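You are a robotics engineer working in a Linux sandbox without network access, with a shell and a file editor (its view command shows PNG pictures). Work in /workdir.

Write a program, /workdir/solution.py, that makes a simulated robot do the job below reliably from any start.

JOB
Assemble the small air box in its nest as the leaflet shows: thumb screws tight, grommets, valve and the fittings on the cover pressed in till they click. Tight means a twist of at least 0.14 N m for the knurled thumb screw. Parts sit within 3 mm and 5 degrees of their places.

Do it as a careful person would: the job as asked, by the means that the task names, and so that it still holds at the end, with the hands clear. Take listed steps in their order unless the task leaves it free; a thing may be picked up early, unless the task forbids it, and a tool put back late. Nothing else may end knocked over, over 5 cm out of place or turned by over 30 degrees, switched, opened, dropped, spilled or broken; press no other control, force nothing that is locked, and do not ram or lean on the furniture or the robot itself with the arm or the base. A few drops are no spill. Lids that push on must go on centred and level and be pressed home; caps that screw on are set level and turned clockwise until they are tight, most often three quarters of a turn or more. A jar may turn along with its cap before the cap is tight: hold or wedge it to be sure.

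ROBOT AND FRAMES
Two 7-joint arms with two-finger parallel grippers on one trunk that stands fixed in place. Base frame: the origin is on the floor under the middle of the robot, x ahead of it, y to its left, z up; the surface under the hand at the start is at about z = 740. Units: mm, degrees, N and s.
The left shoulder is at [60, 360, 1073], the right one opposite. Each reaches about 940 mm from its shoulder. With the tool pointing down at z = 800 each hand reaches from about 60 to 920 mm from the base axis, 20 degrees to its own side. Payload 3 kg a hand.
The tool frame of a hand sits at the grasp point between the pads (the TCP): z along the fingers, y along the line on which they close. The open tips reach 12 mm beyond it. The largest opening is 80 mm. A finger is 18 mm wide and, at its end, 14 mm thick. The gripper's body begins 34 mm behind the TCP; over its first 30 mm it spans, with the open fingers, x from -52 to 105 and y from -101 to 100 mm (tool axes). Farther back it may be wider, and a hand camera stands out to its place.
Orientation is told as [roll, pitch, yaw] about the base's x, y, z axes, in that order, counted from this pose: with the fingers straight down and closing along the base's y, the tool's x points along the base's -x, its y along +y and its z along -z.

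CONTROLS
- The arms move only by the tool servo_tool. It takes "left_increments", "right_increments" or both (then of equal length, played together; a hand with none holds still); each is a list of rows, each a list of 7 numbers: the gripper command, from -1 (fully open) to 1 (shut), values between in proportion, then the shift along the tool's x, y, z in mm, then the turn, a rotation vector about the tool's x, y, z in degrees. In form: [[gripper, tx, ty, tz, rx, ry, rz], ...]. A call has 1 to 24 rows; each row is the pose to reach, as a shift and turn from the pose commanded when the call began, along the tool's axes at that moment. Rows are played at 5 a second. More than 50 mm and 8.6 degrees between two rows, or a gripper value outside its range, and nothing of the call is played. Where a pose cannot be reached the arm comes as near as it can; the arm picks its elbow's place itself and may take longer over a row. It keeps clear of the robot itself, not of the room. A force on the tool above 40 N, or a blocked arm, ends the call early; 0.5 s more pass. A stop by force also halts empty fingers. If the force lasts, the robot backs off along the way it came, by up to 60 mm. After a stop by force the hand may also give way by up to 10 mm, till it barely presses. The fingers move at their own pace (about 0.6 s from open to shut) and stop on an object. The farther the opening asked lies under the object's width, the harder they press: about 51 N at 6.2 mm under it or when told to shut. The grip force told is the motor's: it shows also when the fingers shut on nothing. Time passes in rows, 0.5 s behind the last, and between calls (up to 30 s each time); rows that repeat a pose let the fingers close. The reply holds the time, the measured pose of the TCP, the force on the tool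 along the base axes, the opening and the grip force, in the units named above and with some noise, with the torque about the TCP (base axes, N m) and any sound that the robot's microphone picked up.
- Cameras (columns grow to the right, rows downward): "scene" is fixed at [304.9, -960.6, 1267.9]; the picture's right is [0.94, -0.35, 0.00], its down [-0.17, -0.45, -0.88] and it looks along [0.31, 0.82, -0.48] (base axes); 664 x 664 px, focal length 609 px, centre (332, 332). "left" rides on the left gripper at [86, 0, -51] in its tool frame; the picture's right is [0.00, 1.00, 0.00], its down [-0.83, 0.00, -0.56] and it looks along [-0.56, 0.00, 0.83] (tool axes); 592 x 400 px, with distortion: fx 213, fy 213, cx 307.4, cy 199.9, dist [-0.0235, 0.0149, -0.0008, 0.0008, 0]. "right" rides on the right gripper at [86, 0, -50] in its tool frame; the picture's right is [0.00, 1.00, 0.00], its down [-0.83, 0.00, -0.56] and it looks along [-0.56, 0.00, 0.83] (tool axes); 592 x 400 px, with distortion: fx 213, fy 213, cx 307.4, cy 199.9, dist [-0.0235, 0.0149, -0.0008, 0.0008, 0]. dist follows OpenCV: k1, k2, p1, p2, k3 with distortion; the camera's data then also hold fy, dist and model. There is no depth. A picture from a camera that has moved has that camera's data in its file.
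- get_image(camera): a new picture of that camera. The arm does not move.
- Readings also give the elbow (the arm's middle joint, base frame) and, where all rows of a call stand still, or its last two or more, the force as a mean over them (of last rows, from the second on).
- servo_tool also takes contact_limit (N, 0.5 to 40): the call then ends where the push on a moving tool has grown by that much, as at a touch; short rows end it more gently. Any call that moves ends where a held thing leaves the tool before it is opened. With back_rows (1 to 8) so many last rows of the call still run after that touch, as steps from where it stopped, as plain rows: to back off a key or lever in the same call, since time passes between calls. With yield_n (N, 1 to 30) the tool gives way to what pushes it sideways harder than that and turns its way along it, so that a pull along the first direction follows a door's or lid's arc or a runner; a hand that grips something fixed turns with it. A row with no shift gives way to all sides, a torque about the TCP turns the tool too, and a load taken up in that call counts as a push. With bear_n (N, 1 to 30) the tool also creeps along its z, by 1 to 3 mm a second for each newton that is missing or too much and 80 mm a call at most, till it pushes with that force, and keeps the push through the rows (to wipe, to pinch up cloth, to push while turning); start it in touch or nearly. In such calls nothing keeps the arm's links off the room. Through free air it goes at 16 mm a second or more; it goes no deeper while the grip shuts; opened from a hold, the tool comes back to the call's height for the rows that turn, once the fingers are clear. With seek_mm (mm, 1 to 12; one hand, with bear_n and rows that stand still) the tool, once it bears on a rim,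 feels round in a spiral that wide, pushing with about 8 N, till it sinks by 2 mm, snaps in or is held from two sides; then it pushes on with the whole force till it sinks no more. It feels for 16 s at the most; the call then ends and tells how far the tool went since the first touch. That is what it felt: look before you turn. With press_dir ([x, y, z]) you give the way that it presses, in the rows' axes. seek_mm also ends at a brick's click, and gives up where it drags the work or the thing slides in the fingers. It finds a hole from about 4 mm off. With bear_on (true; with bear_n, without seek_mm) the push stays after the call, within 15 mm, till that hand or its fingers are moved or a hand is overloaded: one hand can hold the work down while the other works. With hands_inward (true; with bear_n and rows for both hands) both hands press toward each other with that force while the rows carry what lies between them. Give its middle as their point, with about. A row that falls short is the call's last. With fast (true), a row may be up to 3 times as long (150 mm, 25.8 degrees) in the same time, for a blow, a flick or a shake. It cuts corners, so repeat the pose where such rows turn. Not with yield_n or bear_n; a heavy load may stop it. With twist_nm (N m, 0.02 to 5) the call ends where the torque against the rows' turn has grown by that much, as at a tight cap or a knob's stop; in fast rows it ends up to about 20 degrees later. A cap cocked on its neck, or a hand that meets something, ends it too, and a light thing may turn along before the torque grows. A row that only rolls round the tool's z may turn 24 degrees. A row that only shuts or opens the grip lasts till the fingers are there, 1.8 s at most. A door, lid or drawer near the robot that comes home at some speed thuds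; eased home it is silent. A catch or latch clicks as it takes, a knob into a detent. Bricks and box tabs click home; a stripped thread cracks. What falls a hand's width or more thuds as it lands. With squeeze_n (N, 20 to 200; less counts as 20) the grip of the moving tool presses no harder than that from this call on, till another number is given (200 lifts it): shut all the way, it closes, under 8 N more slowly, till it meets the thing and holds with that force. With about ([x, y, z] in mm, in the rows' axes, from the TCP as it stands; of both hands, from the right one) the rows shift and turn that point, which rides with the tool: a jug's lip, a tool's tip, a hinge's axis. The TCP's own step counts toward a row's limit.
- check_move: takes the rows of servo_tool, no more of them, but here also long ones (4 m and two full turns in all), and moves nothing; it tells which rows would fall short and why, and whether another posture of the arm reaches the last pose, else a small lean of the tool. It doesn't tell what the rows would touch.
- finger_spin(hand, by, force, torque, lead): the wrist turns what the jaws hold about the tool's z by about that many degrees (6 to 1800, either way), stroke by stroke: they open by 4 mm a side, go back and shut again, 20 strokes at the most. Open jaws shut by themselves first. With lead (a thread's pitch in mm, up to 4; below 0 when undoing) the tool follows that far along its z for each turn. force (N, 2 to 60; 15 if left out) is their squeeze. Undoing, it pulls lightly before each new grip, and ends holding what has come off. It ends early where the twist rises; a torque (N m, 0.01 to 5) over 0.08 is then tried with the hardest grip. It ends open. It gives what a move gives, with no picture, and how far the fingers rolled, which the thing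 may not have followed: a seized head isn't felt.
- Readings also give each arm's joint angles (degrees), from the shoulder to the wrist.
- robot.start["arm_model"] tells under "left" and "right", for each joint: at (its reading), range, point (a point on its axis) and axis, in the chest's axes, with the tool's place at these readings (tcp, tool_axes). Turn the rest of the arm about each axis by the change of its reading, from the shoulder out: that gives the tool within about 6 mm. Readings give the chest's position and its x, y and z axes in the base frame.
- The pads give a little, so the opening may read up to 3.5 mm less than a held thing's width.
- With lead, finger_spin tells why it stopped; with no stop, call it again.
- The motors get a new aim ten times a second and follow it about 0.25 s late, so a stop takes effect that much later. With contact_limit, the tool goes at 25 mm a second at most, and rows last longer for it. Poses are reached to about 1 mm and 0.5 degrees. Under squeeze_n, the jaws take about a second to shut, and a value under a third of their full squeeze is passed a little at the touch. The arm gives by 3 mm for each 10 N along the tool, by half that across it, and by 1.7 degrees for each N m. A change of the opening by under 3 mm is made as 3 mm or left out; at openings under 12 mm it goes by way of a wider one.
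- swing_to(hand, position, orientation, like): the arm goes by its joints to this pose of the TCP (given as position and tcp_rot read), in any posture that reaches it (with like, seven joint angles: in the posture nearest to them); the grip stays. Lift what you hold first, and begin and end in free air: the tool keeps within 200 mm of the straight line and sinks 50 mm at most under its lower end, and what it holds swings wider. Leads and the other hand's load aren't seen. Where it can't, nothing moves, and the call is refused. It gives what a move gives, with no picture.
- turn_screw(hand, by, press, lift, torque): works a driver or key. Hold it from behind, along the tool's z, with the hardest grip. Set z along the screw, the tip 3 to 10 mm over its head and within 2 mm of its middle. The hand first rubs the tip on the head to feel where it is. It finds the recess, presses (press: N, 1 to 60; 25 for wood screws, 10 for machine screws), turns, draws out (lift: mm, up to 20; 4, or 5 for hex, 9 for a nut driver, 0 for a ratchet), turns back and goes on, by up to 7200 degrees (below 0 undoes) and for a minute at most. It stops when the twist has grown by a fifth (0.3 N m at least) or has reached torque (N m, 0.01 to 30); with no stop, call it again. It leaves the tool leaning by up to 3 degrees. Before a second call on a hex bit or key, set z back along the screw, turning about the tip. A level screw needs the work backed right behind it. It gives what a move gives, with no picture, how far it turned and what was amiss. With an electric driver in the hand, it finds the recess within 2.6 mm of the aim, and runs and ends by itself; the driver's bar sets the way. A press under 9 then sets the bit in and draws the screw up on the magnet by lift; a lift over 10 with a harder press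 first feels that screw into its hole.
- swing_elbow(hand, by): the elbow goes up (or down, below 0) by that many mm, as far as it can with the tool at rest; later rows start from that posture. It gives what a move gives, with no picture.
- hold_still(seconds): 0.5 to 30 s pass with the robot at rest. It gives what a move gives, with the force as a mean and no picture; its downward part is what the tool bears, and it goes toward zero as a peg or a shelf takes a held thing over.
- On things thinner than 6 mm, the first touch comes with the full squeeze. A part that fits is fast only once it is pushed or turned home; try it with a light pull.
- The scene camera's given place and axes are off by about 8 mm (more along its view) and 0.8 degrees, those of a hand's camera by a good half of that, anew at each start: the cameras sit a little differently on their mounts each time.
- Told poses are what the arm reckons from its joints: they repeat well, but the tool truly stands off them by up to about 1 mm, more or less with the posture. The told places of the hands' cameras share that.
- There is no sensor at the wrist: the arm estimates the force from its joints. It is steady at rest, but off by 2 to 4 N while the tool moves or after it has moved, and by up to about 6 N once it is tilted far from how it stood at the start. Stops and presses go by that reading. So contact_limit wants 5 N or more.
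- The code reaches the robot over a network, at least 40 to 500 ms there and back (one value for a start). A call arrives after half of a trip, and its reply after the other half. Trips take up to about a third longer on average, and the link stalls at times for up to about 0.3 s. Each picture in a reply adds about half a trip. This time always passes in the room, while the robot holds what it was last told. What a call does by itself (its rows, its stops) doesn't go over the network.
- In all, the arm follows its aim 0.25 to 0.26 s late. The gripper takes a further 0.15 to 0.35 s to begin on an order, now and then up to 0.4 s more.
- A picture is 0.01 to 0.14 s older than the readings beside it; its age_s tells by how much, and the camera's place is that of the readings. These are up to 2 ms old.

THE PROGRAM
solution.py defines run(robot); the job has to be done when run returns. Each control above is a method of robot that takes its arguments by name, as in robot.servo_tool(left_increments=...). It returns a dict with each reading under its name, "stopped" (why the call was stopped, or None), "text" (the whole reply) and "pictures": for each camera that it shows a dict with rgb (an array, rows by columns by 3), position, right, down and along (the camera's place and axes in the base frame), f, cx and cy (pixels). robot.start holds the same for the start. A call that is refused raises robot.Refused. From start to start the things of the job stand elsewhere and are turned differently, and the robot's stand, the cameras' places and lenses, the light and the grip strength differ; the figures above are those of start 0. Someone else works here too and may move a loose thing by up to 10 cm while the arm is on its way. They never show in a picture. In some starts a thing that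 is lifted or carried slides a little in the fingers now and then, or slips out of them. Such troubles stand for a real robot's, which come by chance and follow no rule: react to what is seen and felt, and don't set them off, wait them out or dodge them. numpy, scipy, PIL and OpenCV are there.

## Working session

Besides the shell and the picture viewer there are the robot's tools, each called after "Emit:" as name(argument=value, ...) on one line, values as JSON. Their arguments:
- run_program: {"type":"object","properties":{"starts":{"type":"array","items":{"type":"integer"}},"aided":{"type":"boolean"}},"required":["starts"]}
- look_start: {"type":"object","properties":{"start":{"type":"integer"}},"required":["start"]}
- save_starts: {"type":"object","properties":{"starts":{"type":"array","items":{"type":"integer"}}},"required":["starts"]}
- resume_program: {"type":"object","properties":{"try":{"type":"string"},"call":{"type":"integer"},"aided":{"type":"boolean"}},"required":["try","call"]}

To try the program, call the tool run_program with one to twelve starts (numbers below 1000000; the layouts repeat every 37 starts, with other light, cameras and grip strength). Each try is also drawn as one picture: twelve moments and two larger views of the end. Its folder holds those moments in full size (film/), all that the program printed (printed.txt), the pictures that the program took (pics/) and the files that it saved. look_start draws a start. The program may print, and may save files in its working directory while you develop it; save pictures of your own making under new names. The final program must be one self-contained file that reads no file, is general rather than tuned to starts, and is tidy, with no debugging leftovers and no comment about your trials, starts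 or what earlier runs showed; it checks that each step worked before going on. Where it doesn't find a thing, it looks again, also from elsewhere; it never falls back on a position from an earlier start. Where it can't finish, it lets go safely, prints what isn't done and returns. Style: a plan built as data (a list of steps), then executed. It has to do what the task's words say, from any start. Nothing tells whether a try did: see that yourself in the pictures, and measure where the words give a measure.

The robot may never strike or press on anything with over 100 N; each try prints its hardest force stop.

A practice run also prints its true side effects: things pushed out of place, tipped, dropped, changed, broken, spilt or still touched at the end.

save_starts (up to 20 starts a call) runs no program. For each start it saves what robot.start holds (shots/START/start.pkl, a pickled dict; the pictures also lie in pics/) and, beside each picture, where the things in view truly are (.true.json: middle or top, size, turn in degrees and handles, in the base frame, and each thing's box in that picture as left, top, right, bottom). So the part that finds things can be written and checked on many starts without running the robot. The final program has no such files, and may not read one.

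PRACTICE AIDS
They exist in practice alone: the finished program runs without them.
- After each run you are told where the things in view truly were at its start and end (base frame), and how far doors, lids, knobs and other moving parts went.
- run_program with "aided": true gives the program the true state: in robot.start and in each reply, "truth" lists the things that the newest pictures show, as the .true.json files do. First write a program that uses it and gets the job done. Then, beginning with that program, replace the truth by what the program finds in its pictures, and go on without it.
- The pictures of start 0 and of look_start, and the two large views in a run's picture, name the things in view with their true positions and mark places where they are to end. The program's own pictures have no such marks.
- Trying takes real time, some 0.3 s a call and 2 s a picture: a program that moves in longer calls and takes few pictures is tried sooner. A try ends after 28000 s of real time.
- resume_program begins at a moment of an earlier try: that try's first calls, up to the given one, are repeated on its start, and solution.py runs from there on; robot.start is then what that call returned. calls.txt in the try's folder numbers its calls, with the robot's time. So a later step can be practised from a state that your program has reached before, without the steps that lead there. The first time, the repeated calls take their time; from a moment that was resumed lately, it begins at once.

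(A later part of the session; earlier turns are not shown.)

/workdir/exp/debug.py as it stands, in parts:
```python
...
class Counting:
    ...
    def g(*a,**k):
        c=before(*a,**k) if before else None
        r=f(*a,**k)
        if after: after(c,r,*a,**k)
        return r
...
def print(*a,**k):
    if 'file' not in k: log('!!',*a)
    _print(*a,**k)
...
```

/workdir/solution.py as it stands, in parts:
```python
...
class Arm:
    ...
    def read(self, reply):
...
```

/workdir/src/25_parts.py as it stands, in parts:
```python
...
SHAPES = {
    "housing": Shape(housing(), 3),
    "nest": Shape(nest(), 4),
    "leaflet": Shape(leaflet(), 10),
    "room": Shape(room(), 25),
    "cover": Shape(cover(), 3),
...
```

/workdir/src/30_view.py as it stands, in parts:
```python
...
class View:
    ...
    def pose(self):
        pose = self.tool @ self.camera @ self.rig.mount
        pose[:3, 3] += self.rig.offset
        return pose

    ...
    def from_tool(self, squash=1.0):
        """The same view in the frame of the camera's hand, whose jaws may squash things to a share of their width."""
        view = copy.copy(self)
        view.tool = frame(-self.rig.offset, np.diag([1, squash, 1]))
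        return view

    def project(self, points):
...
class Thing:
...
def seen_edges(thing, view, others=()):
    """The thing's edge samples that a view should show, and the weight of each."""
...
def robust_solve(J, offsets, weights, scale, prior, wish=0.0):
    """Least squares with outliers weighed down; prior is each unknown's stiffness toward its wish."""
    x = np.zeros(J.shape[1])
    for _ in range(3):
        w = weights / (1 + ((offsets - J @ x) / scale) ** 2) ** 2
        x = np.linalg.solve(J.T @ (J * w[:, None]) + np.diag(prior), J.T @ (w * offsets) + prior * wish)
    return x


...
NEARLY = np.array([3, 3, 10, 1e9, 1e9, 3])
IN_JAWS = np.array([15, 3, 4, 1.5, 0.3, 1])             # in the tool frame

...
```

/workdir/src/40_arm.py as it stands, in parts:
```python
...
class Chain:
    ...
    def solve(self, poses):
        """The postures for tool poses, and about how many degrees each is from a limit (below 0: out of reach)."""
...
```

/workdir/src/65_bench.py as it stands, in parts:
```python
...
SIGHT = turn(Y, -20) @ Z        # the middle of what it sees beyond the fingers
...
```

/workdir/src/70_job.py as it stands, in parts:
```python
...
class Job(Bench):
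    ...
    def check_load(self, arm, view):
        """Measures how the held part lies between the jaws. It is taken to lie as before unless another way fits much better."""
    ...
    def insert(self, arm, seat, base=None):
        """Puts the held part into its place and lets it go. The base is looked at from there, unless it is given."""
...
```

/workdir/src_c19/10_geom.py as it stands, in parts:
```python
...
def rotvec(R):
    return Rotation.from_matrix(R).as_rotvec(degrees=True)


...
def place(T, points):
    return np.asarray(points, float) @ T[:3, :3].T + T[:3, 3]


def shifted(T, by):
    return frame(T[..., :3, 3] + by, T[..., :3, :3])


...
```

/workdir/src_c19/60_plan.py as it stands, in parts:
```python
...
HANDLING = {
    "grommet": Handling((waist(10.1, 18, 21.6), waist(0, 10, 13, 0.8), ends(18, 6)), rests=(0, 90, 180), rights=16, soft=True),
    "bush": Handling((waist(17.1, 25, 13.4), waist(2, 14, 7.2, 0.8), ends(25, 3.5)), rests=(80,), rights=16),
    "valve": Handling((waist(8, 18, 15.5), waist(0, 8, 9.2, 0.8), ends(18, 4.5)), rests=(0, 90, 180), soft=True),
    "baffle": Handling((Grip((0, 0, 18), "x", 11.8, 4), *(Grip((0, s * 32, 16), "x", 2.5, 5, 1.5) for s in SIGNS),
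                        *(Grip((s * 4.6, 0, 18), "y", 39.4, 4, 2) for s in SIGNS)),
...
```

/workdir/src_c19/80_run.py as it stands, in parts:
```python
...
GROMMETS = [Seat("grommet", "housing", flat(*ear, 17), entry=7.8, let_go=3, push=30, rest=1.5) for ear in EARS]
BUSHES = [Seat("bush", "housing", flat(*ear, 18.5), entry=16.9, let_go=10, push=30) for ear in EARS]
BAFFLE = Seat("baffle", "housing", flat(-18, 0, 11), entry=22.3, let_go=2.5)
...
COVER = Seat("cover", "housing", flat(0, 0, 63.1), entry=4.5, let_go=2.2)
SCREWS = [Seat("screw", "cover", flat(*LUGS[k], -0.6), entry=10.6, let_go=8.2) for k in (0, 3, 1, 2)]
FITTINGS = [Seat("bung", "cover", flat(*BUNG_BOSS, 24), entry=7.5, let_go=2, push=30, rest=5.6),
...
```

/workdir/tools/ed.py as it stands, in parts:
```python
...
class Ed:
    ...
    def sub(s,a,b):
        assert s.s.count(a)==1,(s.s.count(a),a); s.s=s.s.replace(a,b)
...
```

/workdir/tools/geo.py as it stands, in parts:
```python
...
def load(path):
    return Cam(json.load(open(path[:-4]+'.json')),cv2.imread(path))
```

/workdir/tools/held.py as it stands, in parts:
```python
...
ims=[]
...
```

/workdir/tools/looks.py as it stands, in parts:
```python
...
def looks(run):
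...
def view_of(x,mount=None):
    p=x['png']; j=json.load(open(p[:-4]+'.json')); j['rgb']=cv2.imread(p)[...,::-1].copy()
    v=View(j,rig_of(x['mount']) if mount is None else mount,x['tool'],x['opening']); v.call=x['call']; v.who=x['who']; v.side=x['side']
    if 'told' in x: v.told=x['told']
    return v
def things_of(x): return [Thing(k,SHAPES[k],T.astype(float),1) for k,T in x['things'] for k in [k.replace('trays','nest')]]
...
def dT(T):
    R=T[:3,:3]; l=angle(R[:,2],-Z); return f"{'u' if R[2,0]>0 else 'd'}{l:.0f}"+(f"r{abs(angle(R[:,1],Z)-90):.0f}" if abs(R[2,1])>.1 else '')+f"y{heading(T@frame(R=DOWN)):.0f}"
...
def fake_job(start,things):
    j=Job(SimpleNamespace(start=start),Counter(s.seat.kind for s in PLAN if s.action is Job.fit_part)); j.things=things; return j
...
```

```bash
cd /workdir && cat src/70_job.py
```

```text
# -------------------------------------------------------------------- the job

@dataclass(frozen=True, eq=False)
class Seat:
    """Where a part goes, in the frame of its base. Heights count from there."""
    kind: str
    base: str
    pose: np.ndarray
    entry: float            # the height at which the part meets the rim of its place
    let_go: float           # the height at which the jaws may open
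    push: float = 0         # the force with which it is pushed home
    rest: float = 0         # for parts that click in: the height at which they lie before that

    def lines_up(self, other):
        return self.base == other.base and np.allclose(self.pose[:2, 3], other.pose[:2, 3])


def mirrored(*offsets):
    return [np.array((*offset, 0)) for x, y in offsets for offset in dict.fromkeys((a * x, b * y) for a in SIGNS for b in SIGNS)]


SCREW_HEAD = 21.3
# The offsets from its aim at which a part is tried in its place, in rounds with a new look before each.
# They reach farthest along x, the way in which the camera looks.
PECKS = (mirrored((0, 0), (1.2, 0), (0.6, 1), (2.4, 0)), mirrored((0, 0), (1.2, 0), (1.8, 1), (0, 1.9)),
         mirrored((0, 0.7), (3.5, 0), (3, 1), (1.2, 2)))


class Job(Bench):
    """Picks parts up and fits them."""

    def __init__(self, robot, wanted):
        super().__init__(robot, wanted)
        self.done, self.pressed, self.tries, self.random = set(), set(), Counter(), np.random.default_rng(0)
        self.sore, self.faults = [], Counter()      # tool poses that have failed, and how often each seat or thing has

    def seated(self, seat, above=0.0):
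        return Thing(seat.kind, SHAPES[seat.kind], raised(self.the(seat.base).pose @ seat.pose, above))

    def target(self, seat, arms, choice=None, thing=None):
        end = site(self.seated(seat, seat.let_go), arms, self.relief(thing), self.sore, choice)
        end.seat = seat
        return end

    def table_sites(self, kind, arms, choice=None, as_it_is=None):
        """Sites on the bare table where a part can be set down."""
        (x, y), relief = self.the("housing").pose[:2, 3], self.relief()
        box, rounds = ((x - 240, x + 200, y - 600, y + 600), 2) if HANDLING[kind].large else ((x - 200, x + 100, y - 450, y + 450), 1)
        return [site(thing, arms, relief, self.sore, choice, HANDLING[kind].rights, price)
                for spot in free_spots(kind, self.arms, relief, box, rounds)
                for thing, price in resting(kind, spot, as_it_is) if relief.at(thing.skin, 10).max() == TABLE]

    def stops(self, kind):
        """Pairs of sites for setting a part down and taking it up again: on the table, or in a free hole of the trays."""
        relief = self.relief()
        stops = [(down, site(down.thing, self.arms, relief, self.sore)) for down in self.table_sites(kind, self.arms)]
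        for hole, yaw in itertools.product(HANDLING[kind].holes, range(0, 360, 30)):
            seat = Seat(kind, "nest", flat(*hole, yaw), 8, 2)
            thing = self.seated(seat)
            if relief.at(thing.middle, 26) < thing.pose[2, 3] + seat.entry + 3 and not self.the("nest").shape.blocks(
                    place(seat.pose, thing.shape.skin), 1).any():
                stop = site(thing, self.arms, relief, self.sore)
                stop.seat = seat
                stops.append((stop, stop))
        return stops

    def way(self, thing, seat, toll=2.0):
        """The moves that take a part to its seat. Without a seat, or from a tight spot, the one that takes it into the open."""
        rolls = HANDLING[thing.kind].rolls if thing.pose[2, 3] < TABLE + 1.2 and tilt(thing.pose) < 8 else (0,)
        start, lying = [site(thing, self.arms, self.relief(), self.sore, rolls=rolls)], thing.pose[:3, :3]
        ends = [self.target(seat, self.arms, None, thing)] if seat else self.table_sites(thing.kind, self.arms)
        way = cheapest_way(start, ends)
        if seat and not (way and way[0].price < 3 + toll):
            way = cheapest_way(start, ends, self.stops(thing.kind), toll)
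        if tilt(thing.pose) > 150 and thing.kind in ("bush", "screw"):      # it stands on its head, and is let go so that it topples
            lying = turn(X, 118)
            way = way or cheapest_way(start, self.table_sites(thing.kind, self.arms, None, lying))
        effort = way[0].effort if way else np.inf
        if effort > (3.5 if thing.shape.radius < 50 else 7) + toll and thing.kind not in LARGE:
            tight = pinch(thing, self.arms, self.relief(thing), self.sore, self.random)
            if tight.prices.min() + 2.5 < effort:
                return cheapest_way([tight], self.table_sites(thing.kind, self.arms, tight.grasps, lying)) or way
        return way

    def choose(self, seat):
        """The part that is easiest to take to a seat, and an arm for it."""
        def price(move):
            thing = move.start.thing
            return min(move.price, move.start.prices.min() + 6, 99) - 3 * thing.score + 5 * self.caged(thing)

        relief, end = self.relief(), self.target(seat, self.arms)
        move = min((Move(site(thing, self.arms, relief, self.sore), end) for thing in self.loose(seat.kind)), key=price)
        return move.start.thing, self.arms[move.arm] if move.price < np.inf else self.nearer_arm(move.start.thing.middle)

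    def find(self, seat):
        """The part for a seat, seen from close by. One in doubt is taken only if the whole bench shows no better."""
        for _ in range(2):
            for _ in itertools.chain([None], self.search(seat.kind)):
                while self.loose(seat.kind):
                    thing, arm = self.choose(seat)
                    if self.examine(arm, thing) and not self.uncage(thing):
                        return thing
            self.refuted.clear()
            self.obscure.add(seat.kind)
        raise DeadEnd(f"no {seat.kind} is to be seen")

    @staticmethod
    def grip(arm, kind, width):
        """Closes the jaws on a part, on a hard one by stages so as not to jolt it. False if it isn't about that wide."""
        handling = HANDLING[kind]
        if handling.soft:
            return arm.squash(width)
        for opening in (width + 3.2, width - 0.2):
            if 12 < opening < arm.asked - 3:
                arm.jaws(opening, squeeze_n=handling.squeeze)
        arm.jaws(0, squeeze_n=handling.squeeze)
        return arm.grip_force > 3.5 and width - 4.5 < arm.opening < width + 2.5

    def take(self, move):
        """Grips a part and lifts it."""
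        arm, thing = self.arms[move.arm], move.start.thing
        self.travel(arm, raised(move.take, 35), move.opening)
        seen = fit(thing, [arm.look()], self.beside(thing), (5, 3, 2, 1.5), SLIDING, thing)
        self.sore.append(move.take)
        if seen.score < 0.15:
            self.faults[thing] += 1
            if self.faults[thing] > 1:
                self.refute(thing)
            raise Setback(f"the {thing.kind} is not where it was")
        tool = shifted(move.take, 0.75 * (seen.middle - thing.middle))
        arm.settle(raised(tool, 28))
        if arm.feel(tool) > 2:
            raise Setback(f"the hand met something on its way to the {thing.kind}")
        as_planned = self.grip(arm, thing.kind, move.width)
        if not (as_planned or move.start.pinched and 3 < arm.opening < move.width + 6 and arm.grip_force > 3.5):
            arm.jaws(move.opening)
            raise Setback(f"the jaws did not close on the {thing.kind} as planned")
        self.things.remove(thing)
        arm.held = thing.at(shifted(inverse(move.grasp), (tool - arm.pose)[2, 3] * arm.pose[2, :3]))
        arm.width, arm.gripped = move.width if as_planned else arm.opening + 1, arm.opening
        arm.move(raised(arm.pose, 35), speed=70)
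        self.check_load(arm, arm.look())
        self.sore.pop()
        return arm

    def check_load(self, arm, view):
        """Measures how the held part lies between the jaws. It is taken to lie as before unless another way fits much better."""
        held = arm.held
        around = [t.at(inverse(arm.pose) @ t.pose) for t in self.beside(held.at(arm.pose @ held.pose))]
        ways = [(held.pose, 1.2)] + [(shifted(held.pose, d * way), 1) for d in (-3, 3, 7) for way in (Z, -arm.pose[2, :3])] \
            + [(twisted(held.pose, turn(Y, a), 7 * Z), 0.9) for a in (-14, 14)] \
            + [(held.pose @ flat(0, 0, 0, a), 1) for a in (-12, 12) if held.kind == "elbow"]
        squashes = [1] + [(arm.opening + 1) / arm.width] * bool(8 < arm.opening < arm.width - 2.5)
        fits = {fit(held.at(T), [view.from_tool(squash)], around, (4, 3, 2, 1.5), IN_JAWS, held.at(T)): credit
                for T, credit in ways for squash in squashes}
        best = max(fits, key=lambda t: t.score * fits[t])
        if not arm.holding or arm.gripped < 3 and best.score < 0.2:
            raise Lost(f"the {held.kind} is not in the hand")
        arm.held = best if best.score > 0.2 else held

    @staticmethod
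    def grasp(arm):
        """The choice of grasps of a loaded hand: the one it has, and dearer ones close to it for borderline cases."""
        near = [np.eye(4)] + [twisted(frame(-1.2 * Z), turn(Y, lean), 8 * Z) for lean in (0, -4, 4)]
        return inverse(arm.held.pose) @ near, np.full(4, arm.width), np.array([0, 12, 13, 13])

    def release(self, arm, opening):
        thing, arm.held = arm.held.at(arm.pose @ arm.held.pose), None
        self.things.append(thing)
        arm.jaws(opening)
        arm.move(raised(arm.pose, 25), speed=70)
        return thing

    def set_down(self, arm, end=None):
        """Sets the held part on the table: at a planned site if that will do, else at the easiest."""
        kind, choice = arm.held.kind, self.grasp(arm)
        sites = [site(end.thing, [arm], self.relief(), self.sore, choice, HANDLING[kind].rights)] if end else []
        if not sites or sites[0].prices.min() > 8:
            sites += self.table_sites(kind, [arm], choice, (arm.pose @ arm.held.pose)[:3, :3])
        best = min((Move(s, s) for s in sites), key=lambda move: move.price, default=None)
        if not best or best.price == np.inf:
            raise Setback(f"there is no place for the {kind}")
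        self.sore.append(best.give)
        self.travel(arm, raised(best.give, 14))
        arm.feel(raised(best.give, -2))
        self.sore.pop()
        return self.release(arm, best.opening)

    def insert(self, arm, seat, base=None):
        """Puts the held part into its place and lets it go. The base is looked at from there, unless it is given."""
        known, hidden = self.the(seat.base), bool(base)
        target = self.target(seat, [arm], self.grasp(arm))
        move = Move(target, target)
        if move.price == np.inf:
            raise Setback(f"the {seat.kind} can't be fitted with this grasp")
        base, home = base or known, inverse(known.pose) @ raised(move.give, -seat.let_go) @ inverse(move.grasp)
        shallow = seat.rest > seat.entry - 4        # its height doesn't tell whether it is in: that has to be felt for

        def tool(above, aside=0 * X):
            return shifted(base.pose @ home @ inverse(arm.held.pose), above * Z + turn(Z, heading(move.give)) @ aside)

        def high():
            return arm.pose[2, 3] - tool(0)[2, 3]

        def sinks():
            touch = high()
            arm.bear(18, 4)
            if not self.heard.clicked and high() > max(touch - 0.9, seat.entry - 2):
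                arm.bear(18, 4, seek_mm=3)
            return self.heard.clicked or high() < seat.entry + 1

        def goes_in(aside):
            arm.settle(tool(high(), aside))
            arm.feel(tool(seat.let_go - 1.5, aside), 6 if seat.kind in LARGE else 11)
            if self.heard.clicked or high() < min(seat.let_go + 2, seat.entry - 2) or shallow and sinks():
                if seat.kind == "screw":        # it draws the cover into line with the housing
                    off = ((self.the("housing").pose - known.pose) @ seat.pose)[:3, 3] * (1, 1, 0)
                    arm.settle(shifted(tool(seat.let_go, aside), off))
                    known.pose = shifted(known.pose, off)
                return True
            arm.move(raised(arm.pose, max(seat.entry + 3 - high(), 3)))
            return False

        hover = min(seat.entry + np.array([14, 24, 34]),       # as low as the camera still sees the part over the walls
                    key=lambda h: known.hides(place(tool(h), arm.held.skin), place(tool(h), CAMERA)).mean() + h / 300)
        self.travel(arm, tool(hover))
        for pecks in PECKS:
            for _ in range(3):
                view = arm.look()
                self.check_load(arm, view)
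                base = base if hidden else self.sighted(known, [view])
                miss = gap(arm.pose, tool(hover))
                arm.settle(tool(hover))
                if miss[0] < 1.5 and miss[1] < 2:
                    break
            self.heard.clicked = False
            arm.feel(tool(seat.entry + 3))
            if any(map(goes_in, [0 * X] if shallow else pecks)) and not (seat.kind == "screw" and self.has_slid(arm)):
                return self.release(arm, move.opening)
            arm.move(raised(arm.pose, hover - high()), speed=70)
        self.sore.append(tool(seat.let_go))
        raise Setback(f"the {seat.kind} does not go in")

    def has_slid(self, arm):
        """Whether the held part has given way between the jaws."""
        before = arm.held
        self.check_load(arm, arm.look())
        moved = gap(before.pose, arm.held.pose)[0] > 3.5 or angle(before.pose[:3, 2], arm.held.pose[:3, 2]) > 8
        return moved and arm.held.score > 0.35

    def locate(self, thing, seat):
        """Looks how a part lies on its base. False if it is off its seat."""
        arm = next((arm for arm in self.arms if not arm.parked), self.nearer_arm(thing.middle))
        views = self.look_round(arm, thing.skin[::len(thing.skin) // 30], (140, 180, 230), 3, self.relief(thing))
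        base, seen = self.the(seat.base), fit(thing, views, self.beside(thing))
        if seen.score < 0.2:
            raise Setback(f"the {thing.kind} is not in its place")
        thing.pose = base.pose @ inverse(self.sighted(base, views).pose) @ seen.pose
        if not self.lies_in(thing, seat):
            return False
        thing.pose = flat(*thing.pose[:2, 3], self.seated(seat).pose[2, 3], heading(thing.pose))
        return True

    def locate_base(self, seat):
        self.locate(*next((thing, its) for its, thing in self.fitted.items() if its.kind == seat.base))

    def lies_in(self, thing, seat):
        """Whether a part lies in a seat, if not yet pressed home."""
        pitch, offset = 360 / HANDLING[seat.kind].symmetry, inverse(self.seated(seat).pose) @ thing.pose
        offset[2, 3] -= np.clip(offset[2, 3], 0, max(seat.rest, seat.entry - 3) if seat.push else 0)
        distance, yaw = np.linalg.norm(offset[:3, 3]), abs((heading(offset) + pitch / 2) % pitch - pitch / 2) * (pitch > 90)
        if seat.kind in ("filter", "cover"):
            return distance < 2 and np.hypot(tilt(offset), yaw) < 1.5
        return distance < 2.5 and yaw < 3 and tilt(offset) < (3.5 if thing.shape.radius > 50 else 8)

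    def set_aside(self, thing):
        if self.examine(self.nearer_arm(thing.middle), thing):
            self.carry(thing, None)

    def riders(self, thing):
        """The small loose parts that lie within a thing's outline."""
        outline = cv2.convexHull(thing.skin[:, :2].astype("f4"))
        return [t for t in self.loose() if t.kind in SMALL and max(cv2.pointPolygonTest(outline, tuple(p[:2]), True) for p in t.skin[::5]) > 1]

    def caged(self, thing):
        """Whether a part lies low in a cell of the grid, where the fingers can hardly get at it."""
        return tilt(thing.pose) > 15 and thing.skin[:, 2].min() < TABLE + 4 and any(thing in self.riders(t) for t in self.loose("grid"))

    def uncage(self, thing):
        """Frees a caged part by lifting the grid away. False if it isn't caged, or if that can't be done."""
        if not self.caged(thing) or self.faults["grid"] > 2 or not self.way(self.the("grid"), None):
            return False
        self.faults["grid"] += 1
        grid = self.the("grid")
        for rider in self.riders(grid):
            if not self.caged(rider):
                self.set_aside(rider)
        self.set_aside(grid)
        return True

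    def clear_off(self, thing):
        """Sets aside what lies within a thing's outline, but for the only part of its own kind."""
        for rider in self.riders(thing):
            if rider.kind != thing.kind or self.wanted[thing.kind] > 1:
                self.set_aside(rider)

    def drag(self, thing):
        """Draws a part out of a tight spot, or into easier reach. False if there is no way to do so."""
        found = stroke(thing, self.arms, self.relief(thing), self.sore, self.random)
        if found:
            arm, tool, shift = found
            self.sore.append(tool)
            self.travel(arm, raised(tool, 14), 0)
            if arm.feel(raised(tool, -3)) < 6:
                start = arm.pose
                arm.play(between(start, shifted(start, shift), 5), contact_limit=15)
                thing.pose = shifted(thing.pose, (arm.pose - start)[:3, 3] * (0.8, 0.8, 0))
            arm.move(raised(arm.pose, 25), speed=70)
            self.forget(thing)
            next(self.search(thing.kind))
        return bool(found)

    def make_room(self, thing):
        """Sets aside the nearest loose thing that may be in the way of the hand."""
        def distance(other):
            return np.linalg.norm(other.skin - thing.middle, axis=1).min()

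        for other in sorted((t for t in self.loose() if t is not thing and distance(t) < 160), key=distance):
            if not self.examine(self.nearer_arm(other.middle), other):
                return
            if self.way(other, None):
                return self.carry(other, None)

    def carry(self, thing, seat):
        """Takes a part to its seat, by way of the table if one grasp won't do, and gives it as it lies then."""
        for toll in range(2, 14, 2):
            way = self.way(thing, seat, toll)
            failures = sum(np.linalg.norm(tool[:3, 3] - thing.middle) < 30 for tool in self.sore)
            if (not way or way[0].effort > 4 and failures % 3 == 2) and self.drag(thing):
                raise Setback(f"the {thing.kind} had to be drawn into the open first")
            if not way:
                if seat:
                    self.make_room(thing)
                raise Setback(f"there was no way to grip the {thing.kind}")
            arm, end = self.arms[way[0].arm], way[0].end
            if seat and end.seat is seat:
                base = None
                if seat.kind in LARGE:      # it will hide its base, so that is looked at first
                    self.travel(arm, raised(way[0].give, 60), 80)
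                    base = self.sighted(self.the(seat.base), [arm.look()])
                return self.insert(self.take(way[0]), seat, base)
            thing = self.insert(self.take(way[0]), end.seat) if end.seat else self.set_down(self.take(way[0]), end)
            if not self.examine(self.arms[way[len(way) > 1].arm], thing) and seat:
                raise Setback(f"the {thing.kind} is not where it was set down")
            if not seat:
                return thing
        raise Setback(f"the {thing.kind} does not come to lie as needed")

    def fit_part(self, seat):
        """Finds a part and puts it in its place. One that lies there already is left, unless that has been tried."""
        if seat in self.fitted:
            return
        thing = next((t for t in self.loose(seat.kind) if self.faults[seat] < 2 and self.lies_in(t, seat)), None)
        if not thing:
            self.clear_off(self.seated(seat))
            thing = self.find(seat)
            if thing.kind in LARGE:
                self.clear_off(thing)
            thing = self.carry(thing, seat)
        if (thing.shape.radius > 50 or thing.kind == "elbow") and not self.locate(thing, seat):     # others are checked later
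            raise Setback(f"the {seat.kind} does not lie true")
        if thing.shape is SHAPES["bushed grommet"]:
            upper, thing.shape = next(other for other in BUSHES if other.lines_up(seat)), SHAPES["grommet"]
            self.fitted[upper] = self.seated(upper)
            self.things.append(self.fitted[upper])
        self.fitted[seat] = thing

    def unfit(self, arm, seat, why):
        """Takes note that a part is not in its place after all, and that the one under it has to be checked."""
        self.faults[seat] += 1
        self.pressed.discard(seat)
        self.done -= {step for step in self.done if step.seat is seat
                      or step.action is Job.press and step.seat.lines_up(seat)}
        self.examine(arm, self.fitted.pop(seat))
        return Setback(why)

    def inspect(self, seat):
        """Looks whether a part is still in its seat."""
        thing, relief = self.fitted[seat], self.relief(self.fitted[seat])
        arm, top = self.nearer_arm(thing.middle), thing.skin[thing.skin[:, 2] > thing.skin[:, 2].max() - 7]
        views = self.look_round(arm, top[::len(top) // 30], (125, 155, 195), 2, relief)
        seen = judged(fit(thing, views, self.beside(thing), (4, 3, 2, 1.5), LEVEL), views, self.beside(thing), relief)
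        if seen.score < (0.3 if seat.kind == "grommet" else 0.12) or gap(seen.pose, thing.pose)[0] > 4:
            raise self.unfit(arm, seat, f"the {seat.kind} has left its place")

    def stance(self, tools, opening, thing):
        """The best arm and the best of some tool poses for working on a thing; no pose if there is no room."""
        relief, prices = self.relief(thing), []
        for arm in self.arms:
            postures, room = arm.chain.solve(np.concatenate([tools, [arm.pose]]))[0], arm.chain.leeway(tools)
            prices.append(abs(postures[:-1] - postures[-1]).max(1) / 300 + 3 * (arm is not self.nearer_arm(thing.middle))
                          + np.where(room > 0, 5 * (1 - room / 40).clip(0) ** 2, np.inf))
        prices += relief.crowding(tools, BODY, BODY_GRADES) + relief.crowding(tools, finger_points(opening), FINGER_GRADES) \
            + angle(tools[:, :3, 2], -Z) / 4
        arm, k = np.unravel_index(np.argmin(prices), prices.shape)
        return self.arms[arm], tools[k] if prices[arm, k] < np.inf else None

    def press(self, seat, paces=(1, 2.5, 4.5)):
        """Pushes a part home with the shut fingertips, harder and harder till it has clicked. A grommet may bear its bush."""
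        upper = next((other for other in self.fitted if other.kind == "bush" and other.lines_up(seat)), seat)
        thing, home, again = self.fitted[upper], self.seated(upper), seat in self.pressed
        top = place(home.pose, (0, 0, thing.shape.skin[:, 2].max()))
        arm, tool = self.stance(fingertips(top, (0, -12, 12, -24, 24)), 0, thing)
        if tool is None or self.relief(thing).at(top) > top[2]:
            if again:       # it has been built over since
                return
            self.make_room(thing)
            raise Setback(f"there is no room to press the {seat.kind}")
        if again and seat is upper and seat.kind == "grommet":
            self.inspect(seat)
        self.travel(arm, raised(tool, seat.entry + 5), 0)
        if again and not self.heard.loose:
            return
        self.heard.clicked &= not again
        high = arm.feel(raised(tool, -4)) - 4
        if -3 < high < max(seat.rest + 3, upper.entry - 1) and not (again and self.heard.clicked):
            if seat.rest > 3:
                arm.shove(seat.push)
            arm.bear(20 if self.heard.clicked and seat.rest > 3 else seat.push, 8)
            for pace in paces if seat.rest else ():
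                if not (self.heard.clicked or again and seat.rest > 3) or arm.pose[2, 3] - tool[2, 3] > 3:
                    arm.bear(15)
                    arm.play([raised(arm.pose, -depth) for depth in np.arange(pace, 16, pace)])
                    arm.bear(8)
            high = arm.pose[2, 3] - tool[2, 3]
        arm.move(raised(tool, 25), speed=70)
        leeway, self.heard.clicked = 3.5 if seat.rest and self.heard.clicked else 2.4, False
        if abs(high) > leeway:
            raise self.unfit(arm, upper, f"the {upper.kind} does not sit as deep as it should")
        thing.pose = home.pose
        self.pressed.add(seat)

    def mend(self):
        """After a pop: looks whether the bushes are still in, and presses the parts that click till it is made up for."""
        if self.heard.popped:
            for seat in [seat for seat in self.fitted if seat.kind == "bush"]:
                self.inspect(seat)
            self.heard.popped = False
            for paces, seat in itertools.product(((), (1,)), [seat for seat in self.fitted if seat.rest and seat in self.pressed]):
                if self.heard.loose:
                    self.press(seat, paces)
            self.heard.loose *= self.heard.popped

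    def reach_screw(self, seat):
        """Takes the shut fingers to over a screw. Gives the arm, and its pose on the head of one not yet turned in."""
        screw, nest = self.fitted[seat], self.the("nest")
        screw.pose = self.the("housing").pose @ COVER.pose @ seat.pose
        arm, head = self.stance(fingertips(place(screw.pose, (0, 0, 39 - TIP)), [0]), 32, screw)
        if head is None:
            self.make_room(screw)
            raise Setback("there is no room for the hand at a screw")
        self.travel(arm, raised(head, 32), 32)
        off = place(self.sighted(nest, [arm.look()]).pose @ inverse(nest.pose), screw.middle) - screw.middle
        top = shifted(raised(head, TIP + 4), 0.7 * off * (1, 1, 0))
        arm.move(raised(top, 15), 0)
        return arm, top

    def start_screw(self, seat):
        """Runs a screw less than half way in, so that the cover can still give to the others."""
        arm, top = self.reach_screw(seat)
        roll, heights = arm.joints[6], [arm.twirl(top)]
        while -7.5 < heights[-1] < 4 and heights[-1] > max(heights[0] - 1, -3) and len(heights) < 7:
            heights.append(arm.twirl(top))
        arm.roll_to(roll)
        if not -7.5 < heights[-1] < 4:
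            raise self.unfit(arm, seat, "a screw does not stand in its hole")

    def tighten(self, seat):
        """Runs a screw down onto the cover, and gives it a last turn with the hardest grip."""
        arm, top = self.reach_screw(seat)
        roll, heights = arm.joints[6], [arm.twirl(top) for _ in range(5)]
        arm.roll_to(roll)
        if not -7.5 < heights[-1] < 4:
            raise self.unfit(arm, seat, "a screw does not stand in its hole")
        arm.jaws(32)
        arm.feel(raised(top, heights[-1] - TIP))
        arm.settle(raised(top, heights[-1] - TIP))
        if not (self.grip(arm, "screw", SCREW_HEAD) and any(arm.spin(1800) for _ in range(4))):
            arm.jaws(32)
            arm.roll_to(roll)
            raise Setback("a screw does not draw down")
        self.fitted[seat].pose[2, 3] = self.seated(seat, -5.5).pose[2, 3]
        for _ in range(6):
            arm.jaws(32)
            arm.roll_to(roll)
            self.grip(arm, "screw", SCREW_HEAD)
            arm.jaws(0, squeeze_n=200)
            arm.play([arm.pose @ flat(0, 0, 0, a) for a in range(3, 46, 3)], twist_nm=0.3)
            if "torque" in arm.trouble:
                arm.play([arm.pose @ flat(0, 0, 0, a) for a in range(3, 19, 3)])
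                return arm.jaws(32)
        arm.jaws(32)
        raise Setback("a screw does not get tight")

    def hands_clear(self):
        for arm in self.arms:
            self.park(arm)

    def lay_down(self, arm):
        """Gets rid of a load: on a free spot if it can, else where the hand is."""
        for _ in range(3):
            try:
                arm.play(between(arm.pose, raised(arm.pose, 20), 14))
                self.check_load(arm, arm.look())
                return self.set_down(arm)
            except Setback as setback:
                if isinstance(setback, Lost) or not arm.held:
                    return
        arm.feel(raised(arm.pose, TABLE - arm.pose[2, 3]))
        self.release(arm, arm.opening + 12)

    def recover(self):
        """After a setback: hands up, and what they hold back on the table. What they have lost is looked for at once."""
        for arm in self.arms:
            load = arm.held
            if load:
                self.lay_down(arm)
            if arm.pose[2, 3] < TABLE + 160:
                arm.play(between(arm.pose, raised(arm.pose, 30), 14))
            if arm.held:
                self.last_seen[load.kind], arm.held = place(arm.pose, load.middle), None
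                self.refuted.clear()
                next(self.search(load.kind))

    def review(self):
        """Looks over the whole bench again."""
        self.take_stock(self.look_over(self.whole, 225, 40, self.arms), self.whole)
```

```bash
cd /workdir && export OMP_NUM_THREADS=1 OPENBLAS_NUM_THREADS=1 && cat > /tmp/e1.py <<'E'
import sys; sys.path.insert(0,'tools')
from ed import Ed
with Ed('src/80_run.py') as e:
    e.sub('entry=16.9, let_go=10,','entry=16.9, let_go=1.5,')
    e.sub('entry=10.6, let_go=8.2','entry=10.6, let_go=7.2')
with Ed('src/30_view.py') as e:
    e.sub('''    x = np.zeros(J.shape[1])
    for _ in range(3):''','''    x, prior = np.zeros(J.shape[1]), np.diag(prior) if prior.ndim == 1 else prior
    for _ in range(3):''')
    e.sub('np.linalg.solve(J.T @ (J * w[:, None]) + np.diag(prior), J.T @ (w * offsets) + prior * wish)','np.linalg.solve(J.T @ (J * w[:, None]) + prior, J.T @ (w * offsets) + prior @ (wish + 0 * x))')
    e.sub('''IN_JAWS = np.array([15, 3, 4, 1.5, 0.3, 1])             # in the tool frame''','''SIGHT = np.array([-0.83, 0, 0.56, 0, 0, 0])             # in the tool frame: the way in which the camera sees least
IN_JAWS = np.diag([8, 3, 1.5, 1.5, 0.3, 1]) + 150 * np.outer(SIGHT, SIGHT)''')
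with Ed('src/70_job.py') as e:
    e.sub('''[(shifted(held.pose, d * way), 1) for d in (-3, 3, 7) for way in (Z, -arm.pose[2, :3])] \\''','''[(shifted(held.pose, d * way), 1 - 0.3 * (way @ SIGHT[:3]) ** 4)
                                     for d in (-3, 3, 7) for way in (Z, -arm.pose[2, :3])] \\''')
E
python /tmp/e1.py && ./mk.sh && cat /tmp/load.py; cat tools/looks.py | head -120
```

```text
import sys; sys.path.insert(0,'/workdir/tools')
from looks import *
# replays the chain of held fits of each carry, with other stiffnesses
import __main__ as M
def chain(run,stiffs):
    A=looks(run); out=[]; cur=None
    start=pickle.load(open(sorted(glob.glob(A[0]['dir']+'/state*.pkl'))[0],'rb'))['start']
    for x in A:
        if not x['held']: cur=None; continue
        if x['who']=='take' or cur is None: cur=dict(kind=x['held'][0],call=x['call'],plan=x['held'][1],looks=[]); out.append(cur)
        cur['looks'].append(x)
    res=[]
    for c in out:
        if c['kind'] in LARGE or len(c['looks'])<2: continue
        row=[]
        V=[view_of(x) for x in c['looks'][:3]]
        for S in stiffs:
            IN_JAWS[:]=S; held=Thing(c['kind'],SHAPES[c['kind']],c['plan'].astype(float)); seq=[]
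            w=min((g.width for g in HANDLING[c['kind']].grips),key=lambda w:abs(w-V[0].opening-1.5-(3 if HANDLING[c['kind']].soft else 0)))
            for x,v in zip(c['looks'],V):
                j=fake_job(start,things_of(x)); arm=SimpleNamespace(held=held,pose=shifted(x['tool'],v.rig.offset),opening=x['opening'],width=w,holding=True,gripped=9)
                j.check_load(arm,v); held=arm.held; seq.append((place(held.pose,0*X)-place(c['plan'],0*X),rotvec(held.pose[:3,:3]@c['plan'][:3,:3].T),held.score))
            row.append(seq)
        res.append((run,c['call'],c['kind'],row))
    return res
S=[np.array(s,float) for s in ([6,3,1.5,1,.15,1],[40,3,10,1,.15,1],[40,3,10,3,1,3])]
R=[]
for run in sys.argv[2:]: R+=chain(run,S)
pickle.dump(R,open(sys.argv[1],'wb'))
from dev import *
import json
def looks(run):
    d=sorted(glob.glob(f'/workdir/runs/{run}*'))[0]; out=[]
    with open(d+'/looks.pkl','rb') as f:
        while True:
            try: x=pickle.load(f)
            except EOFError: break
            x['dir']=d; out.append(x)
    P=sorted((p for p in glob.glob(d+'/pics/*.png') if re.search(r'/\d+_(left|right).png',p) and '/000_' not in p),key=lambda p:int(p.split('/')[-1].split('_')[0]))
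    for x,p in zip(out,P[max(len(P)-len(out),0):] if len(P)>len(out)+1 else P): x['png']=p
    return out
def view_of(x,mount=None):
    p=x['png']; j=json.load(open(p[:-4]+'.json')); j['rgb']=cv2.imread(p)[...,::-1].copy()
    v=View(j,rig_of(x['mount']) if mount is None else mount,x['tool'],x['opening']); v.call=x['call']; v.who=x['who']; v.side=x['side']
    if 'told' in x: v.told=x['told']
    return v
def things_of(x): return [Thing(k,SHAPES[k],T.astype(float),1) for k,T in x['things'] for k in [k.replace('trays','nest')]]
def held_of(x): return x['held'] and Thing(x['held'][0],SHAPES[x['held'][0]],shifted(x['tool'],rig_of(x['mount']).offset)@x['held'][1])
def dT(T):
    R=T[:3,:3]; l=angle(R[:,2],-Z); return f"{'u' if R[2,0]>0 else 'd'}{l:.0f}"+(f"r{abs(angle(R[:,1],Z)-90):.0f}" if abs(R[2,1])>.1 else '')+f"y{heading(T@frame(R=DOWN)):.0f}"
def dway(r): return r and ' > '.join(f'{"LR"[m.arm]}{"*"*m.start.pinched} w{m.width:.0f}/{m.opening:.0f} {dT(m.take)}-{dT(m.give)} t{tilt(m.end.thing.pose):.0f}{"H"*bool(m.end.seat)} ({m.effort:.1f}/{m.price:.1f})' for m in r)
def fake_job(start,things):
    j=Job(SimpleNamespace(start=start),Counter(s.seat.kind for s in PLAN if s.action is Job.fit_part)); j.things=things; return j
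def job_at(run,call):
    x=[x for x in looks(run) if x['call']<=call][-1]; return fake_job(pickle.load(open(sorted(glob.glob(x['dir']+'/state*.pkl'))[0],'rb'))['start'],things_of(x))
def dsite(s):
    p=(s.prices+s.grasps[2]).min(0); out={}
    for k in np.argsort(p):
        if p[k]<np.inf: G=s.grasps[0][k]; out.setdefault((round(s.grasps[1][k]),round(np.degrees(np.arctan2(G[2,0],-G[2,2])))),round(p[k],1))
    return ' '.join(f'w{w}a{a}:{v}' for (w,a),v in sorted(out.items()))
```

```bash
cd /workdir && export OMP_NUM_THREADS=1 OPENBLAS_NUM_THREADS=1 && cat > /tmp/l2.py <<'E'
import sys; sys.path.insert(0,'/workdir/tools')
from looks import *
import time
def chain(run,kinds,only=None,maxn=8):
    A=looks(run); out=[]; cur=None
    start=pickle.load(open(sorted(glob.glob(A[0]['dir']+'/state*.pkl'))[0],'rb'))['start']
    for x in A:
        if not x['held']: cur=None; continue
        if x['who']=='take' or cur is None: cur=dict(kind=x['held'][0],call=x['call'],plan=x['held'][1],looks=[]); out.append(cur)
        cur['looks'].append(x)
    n=0
    for c in out:
        if c['kind'] not in kinds or len(c['looks'])<2: continue
        if only and not only[0]<=c['call']<=only[1]: continue
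        n+=1
        if n>maxn: break
        V=[view_of(x) for x in c['looks'][:4]]
        held=Thing(c['kind'],SHAPES[c['kind']],c['plan'].astype(float)); seq=[]
        w=min((g.width for g in HANDLING[c['kind']].grips),key=lambda w:abs(w-V[0].opening-1.5-(3 if HANDLING[c['kind']].soft else 0)))
        for x,v in zip(c['looks'],V):
            j=fake_job(start,things_of(x)); arm=SimpleNamespace(held=held,pose=shifted(x['tool'],v.rig.offset),opening=x['opening'],width=w,holding=True,gripped=9)
            j.check_load(arm,v); held=arm.held
            d=place(held.pose,0*X)-place(c['plan'],0*X); r=rotvec(held.pose[:3,:3]@c['plan'][:3,:3].T)
            seq.append(f"[{d[0]:.1f} {d[1]:.1f} {d[2]:.1f} | {r[0]:.0f} {r[1]:.0f} {r[2]:.0f} s{held.score:.2f}]")
        print(run,c['call'],c['kind'],dT(c['looks'][-1]['tool']),*seq,flush=True)
chain('074_start171',['screw','bush'])
E
timeout 200 python /tmp/l2.py
```

```text
074_start171 272 bush u15y-90 [0.2 -0.1 0.4 | 0 -0 0 s0.54] [0.1 0.3 0.1 | 0 0 0 s0.44] [0.3 0.5 0.3 | -0 0 -0 s0.47]
074_start171 319 bush d9y90 [0.3 0.1 0.2 | 0 1 -0 s0.57] [0.3 -0.3 0.2 | 0 1 -0 s0.45] [0.3 -0.7 0.2 | 1 1 -0 s0.52]
074_start171 369 bush d8y105 [-0.3 -0.2 -0.5 | 0 -0 -0 s0.61] [-0.2 -0.7 -0.3 | 1 0 -0 s0.52] [-0.1 -0.6 -0.3 | 1 0 -0 s0.53]
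074_start171 715 screw d1y0 [-0.4 0.4 -0.8 | -0 0 0 s0.54] [-0.0 0.3 -0.7 | -0 1 0 s0.57] [0.3 0.3 -0.5 | -0 2 0 s0.57]
074_start171 787 screw u1y1 [-0.6 0.2 -0.4 | -1 -1 0 s0.58] [-0.4 -0.1 -0.3 | 0 -1 0 s0.65] [-0.4 -0.1 -0.3 | 0 -1 0 s0.63] [-0.4 -0.2 -0.4 | 0 -1 0 s0.63]
074_start171 850 screw u47y75 [-0.6 0.1 -0.8 | -0 -1 0 s0.65] [-1.0 -0.4 -1.3 | -0 -1 -0 s0.53] [-1.2 -0.4 -1.5 | -0 -2 -0 s0.54] [-1.4 -0.1 -1.8 | -0 -2 -0 s0.53]
074_start171 975 screw d37y105 [-0.0 -0.2 0.4 | 0 -1 -0 s0.50] [-0.1 0.1 0.6 | -0 -1 0 s0.51] [0.2 0.3 0.6 | -0 -1 1 s0.52]
```

```bash
cd /workdir && export OMP_NUM_THREADS=1 OPENBLAS_NUM_THREADS=1 && cat tools/held.py; cat >> /tmp/l2.py <<'E'
E
cat > /tmp/l3.py <<'E'
import sys; sys.path.insert(0,'/workdir/tools')
from looks import *
A=[x for x in looks('074_start171') if 850<=x['call']<=868 and x['held']]
start=pickle.load(open(sorted(glob.glob(A[0]['dir']+'/state*.pkl'))[0],'rb'))['start']
held=Thing('screw',SHAPES['screw'],A[0]['held'][1].astype(float)); ims=[]
plan=held
for x in A[:4]:
    v=view_of(x); j=fake_job(start,things_of(x)); arm=SimpleNamespace(held=held,pose=shifted(x['tool'],v.rig.offset),opening=x['opening'],width=21.3,holding=True,gripped=9)
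    j.check_load(arm,v); held=arm.held
    w=v.from_tool(); im=cv2.resize(v.rgb[...,::-1],None,fx=5,fy=5,interpolation=cv2.INTER_CUBIC).copy()
    for t,c in ((plan,(0,0,255)),(held,(0,255,0))):
        i,_=seen_edges(t,w)
        for u in w.project(place(t.pose,t.shape.points[i])): cv2.circle(im,tuple(int(a) for a in (u+.5)*5),1,c,-1)
    c=(w.project(held.middle)*5).astype(int); ims.append(im[c[1]-220:c[1]+220,c[0]-180:c[0]+180])
cv2.imwrite('v/b.png',np.hstack(ims))
E
timeout 100 python /tmp/l3.py
```

```text
from looks import *
# held.py RUN:CALL .. : the held part with and without its model (as fitted on that picture)
ims=[]
for a in sys.argv[1:]:
    run,c=a.split(':'); A=looks(run); x=[x for x in A if x['call']>=int(c) and x['held']][0]; nx=[y for y in A if y['call']>x['call']][0]; v=view_of(x); h=held_of(x)
    if nx['held']: h=Thing(h.kind,h.shape,shifted(x['tool'],rig_of(x['mount']).offset)@nx['held'][1])
    im=[overlay(v,[],focus=h,size=260,pad=1.8,gain=1.5),overlay(v,[h],focus=h,size=260,pad=1.8,gain=1.5)]
    cv2.putText(im[0],f"{run[-3:]} {x['call']} w{x['opening']}",(2,14),0,0.5,(0,255,255),1); ims.append(np.vstack(im))
mont(ims,6,'v/b.png',1)
```

View /workdir/v/b.png

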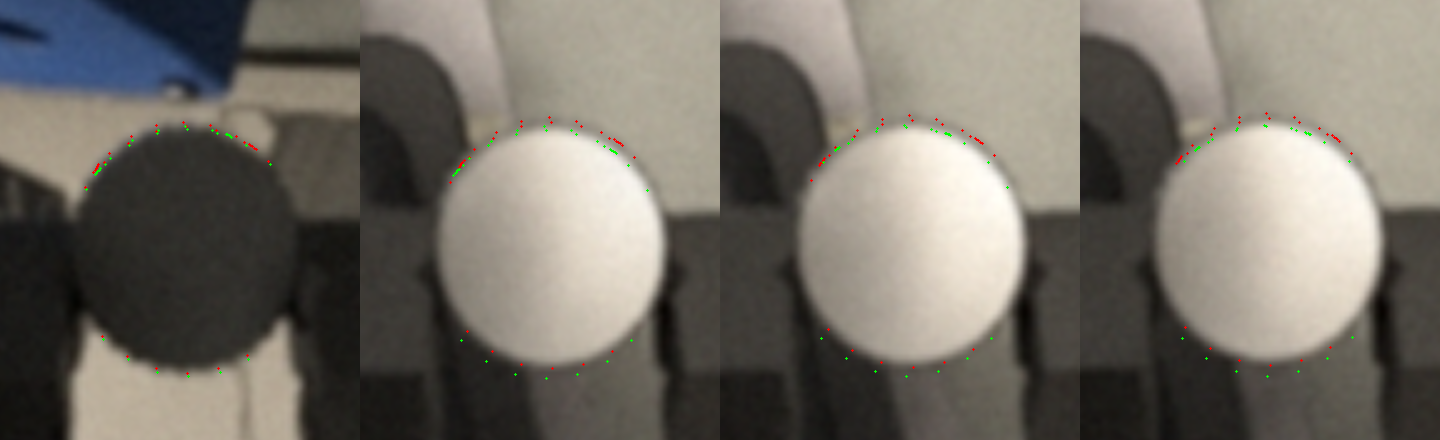

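```bash
cd /workdir && sed -i 's/np.diag(\[8, 3, 1.5, 1.5, 0.3, 1\])/np.diag([10, 3, 3, 1.5, 0.3, 1])/' src/30_view.py && ./mk.sh && ls runs/stop 2>/dev/null; grep -n "CAP" exp/debug.py | head; python -c "
import ast;ast.parse(open('solution.py').read())"; rm -rf src_c20; cp -r src src_c20; df -h /workdir | tail -1
```

```text
6:CAP=4500
104:    CAP=2300; ATTEMPTS=5; _follow=Arm.follow
131:        if n>=STOP or job.arms[0].reply['t']>CAP or job.arms[1].reply['t']>CAP or os.path.exists('stop') or os.path.exists('../stop'): break
/dev/vda        252G  8.3G   73G  11% /
```

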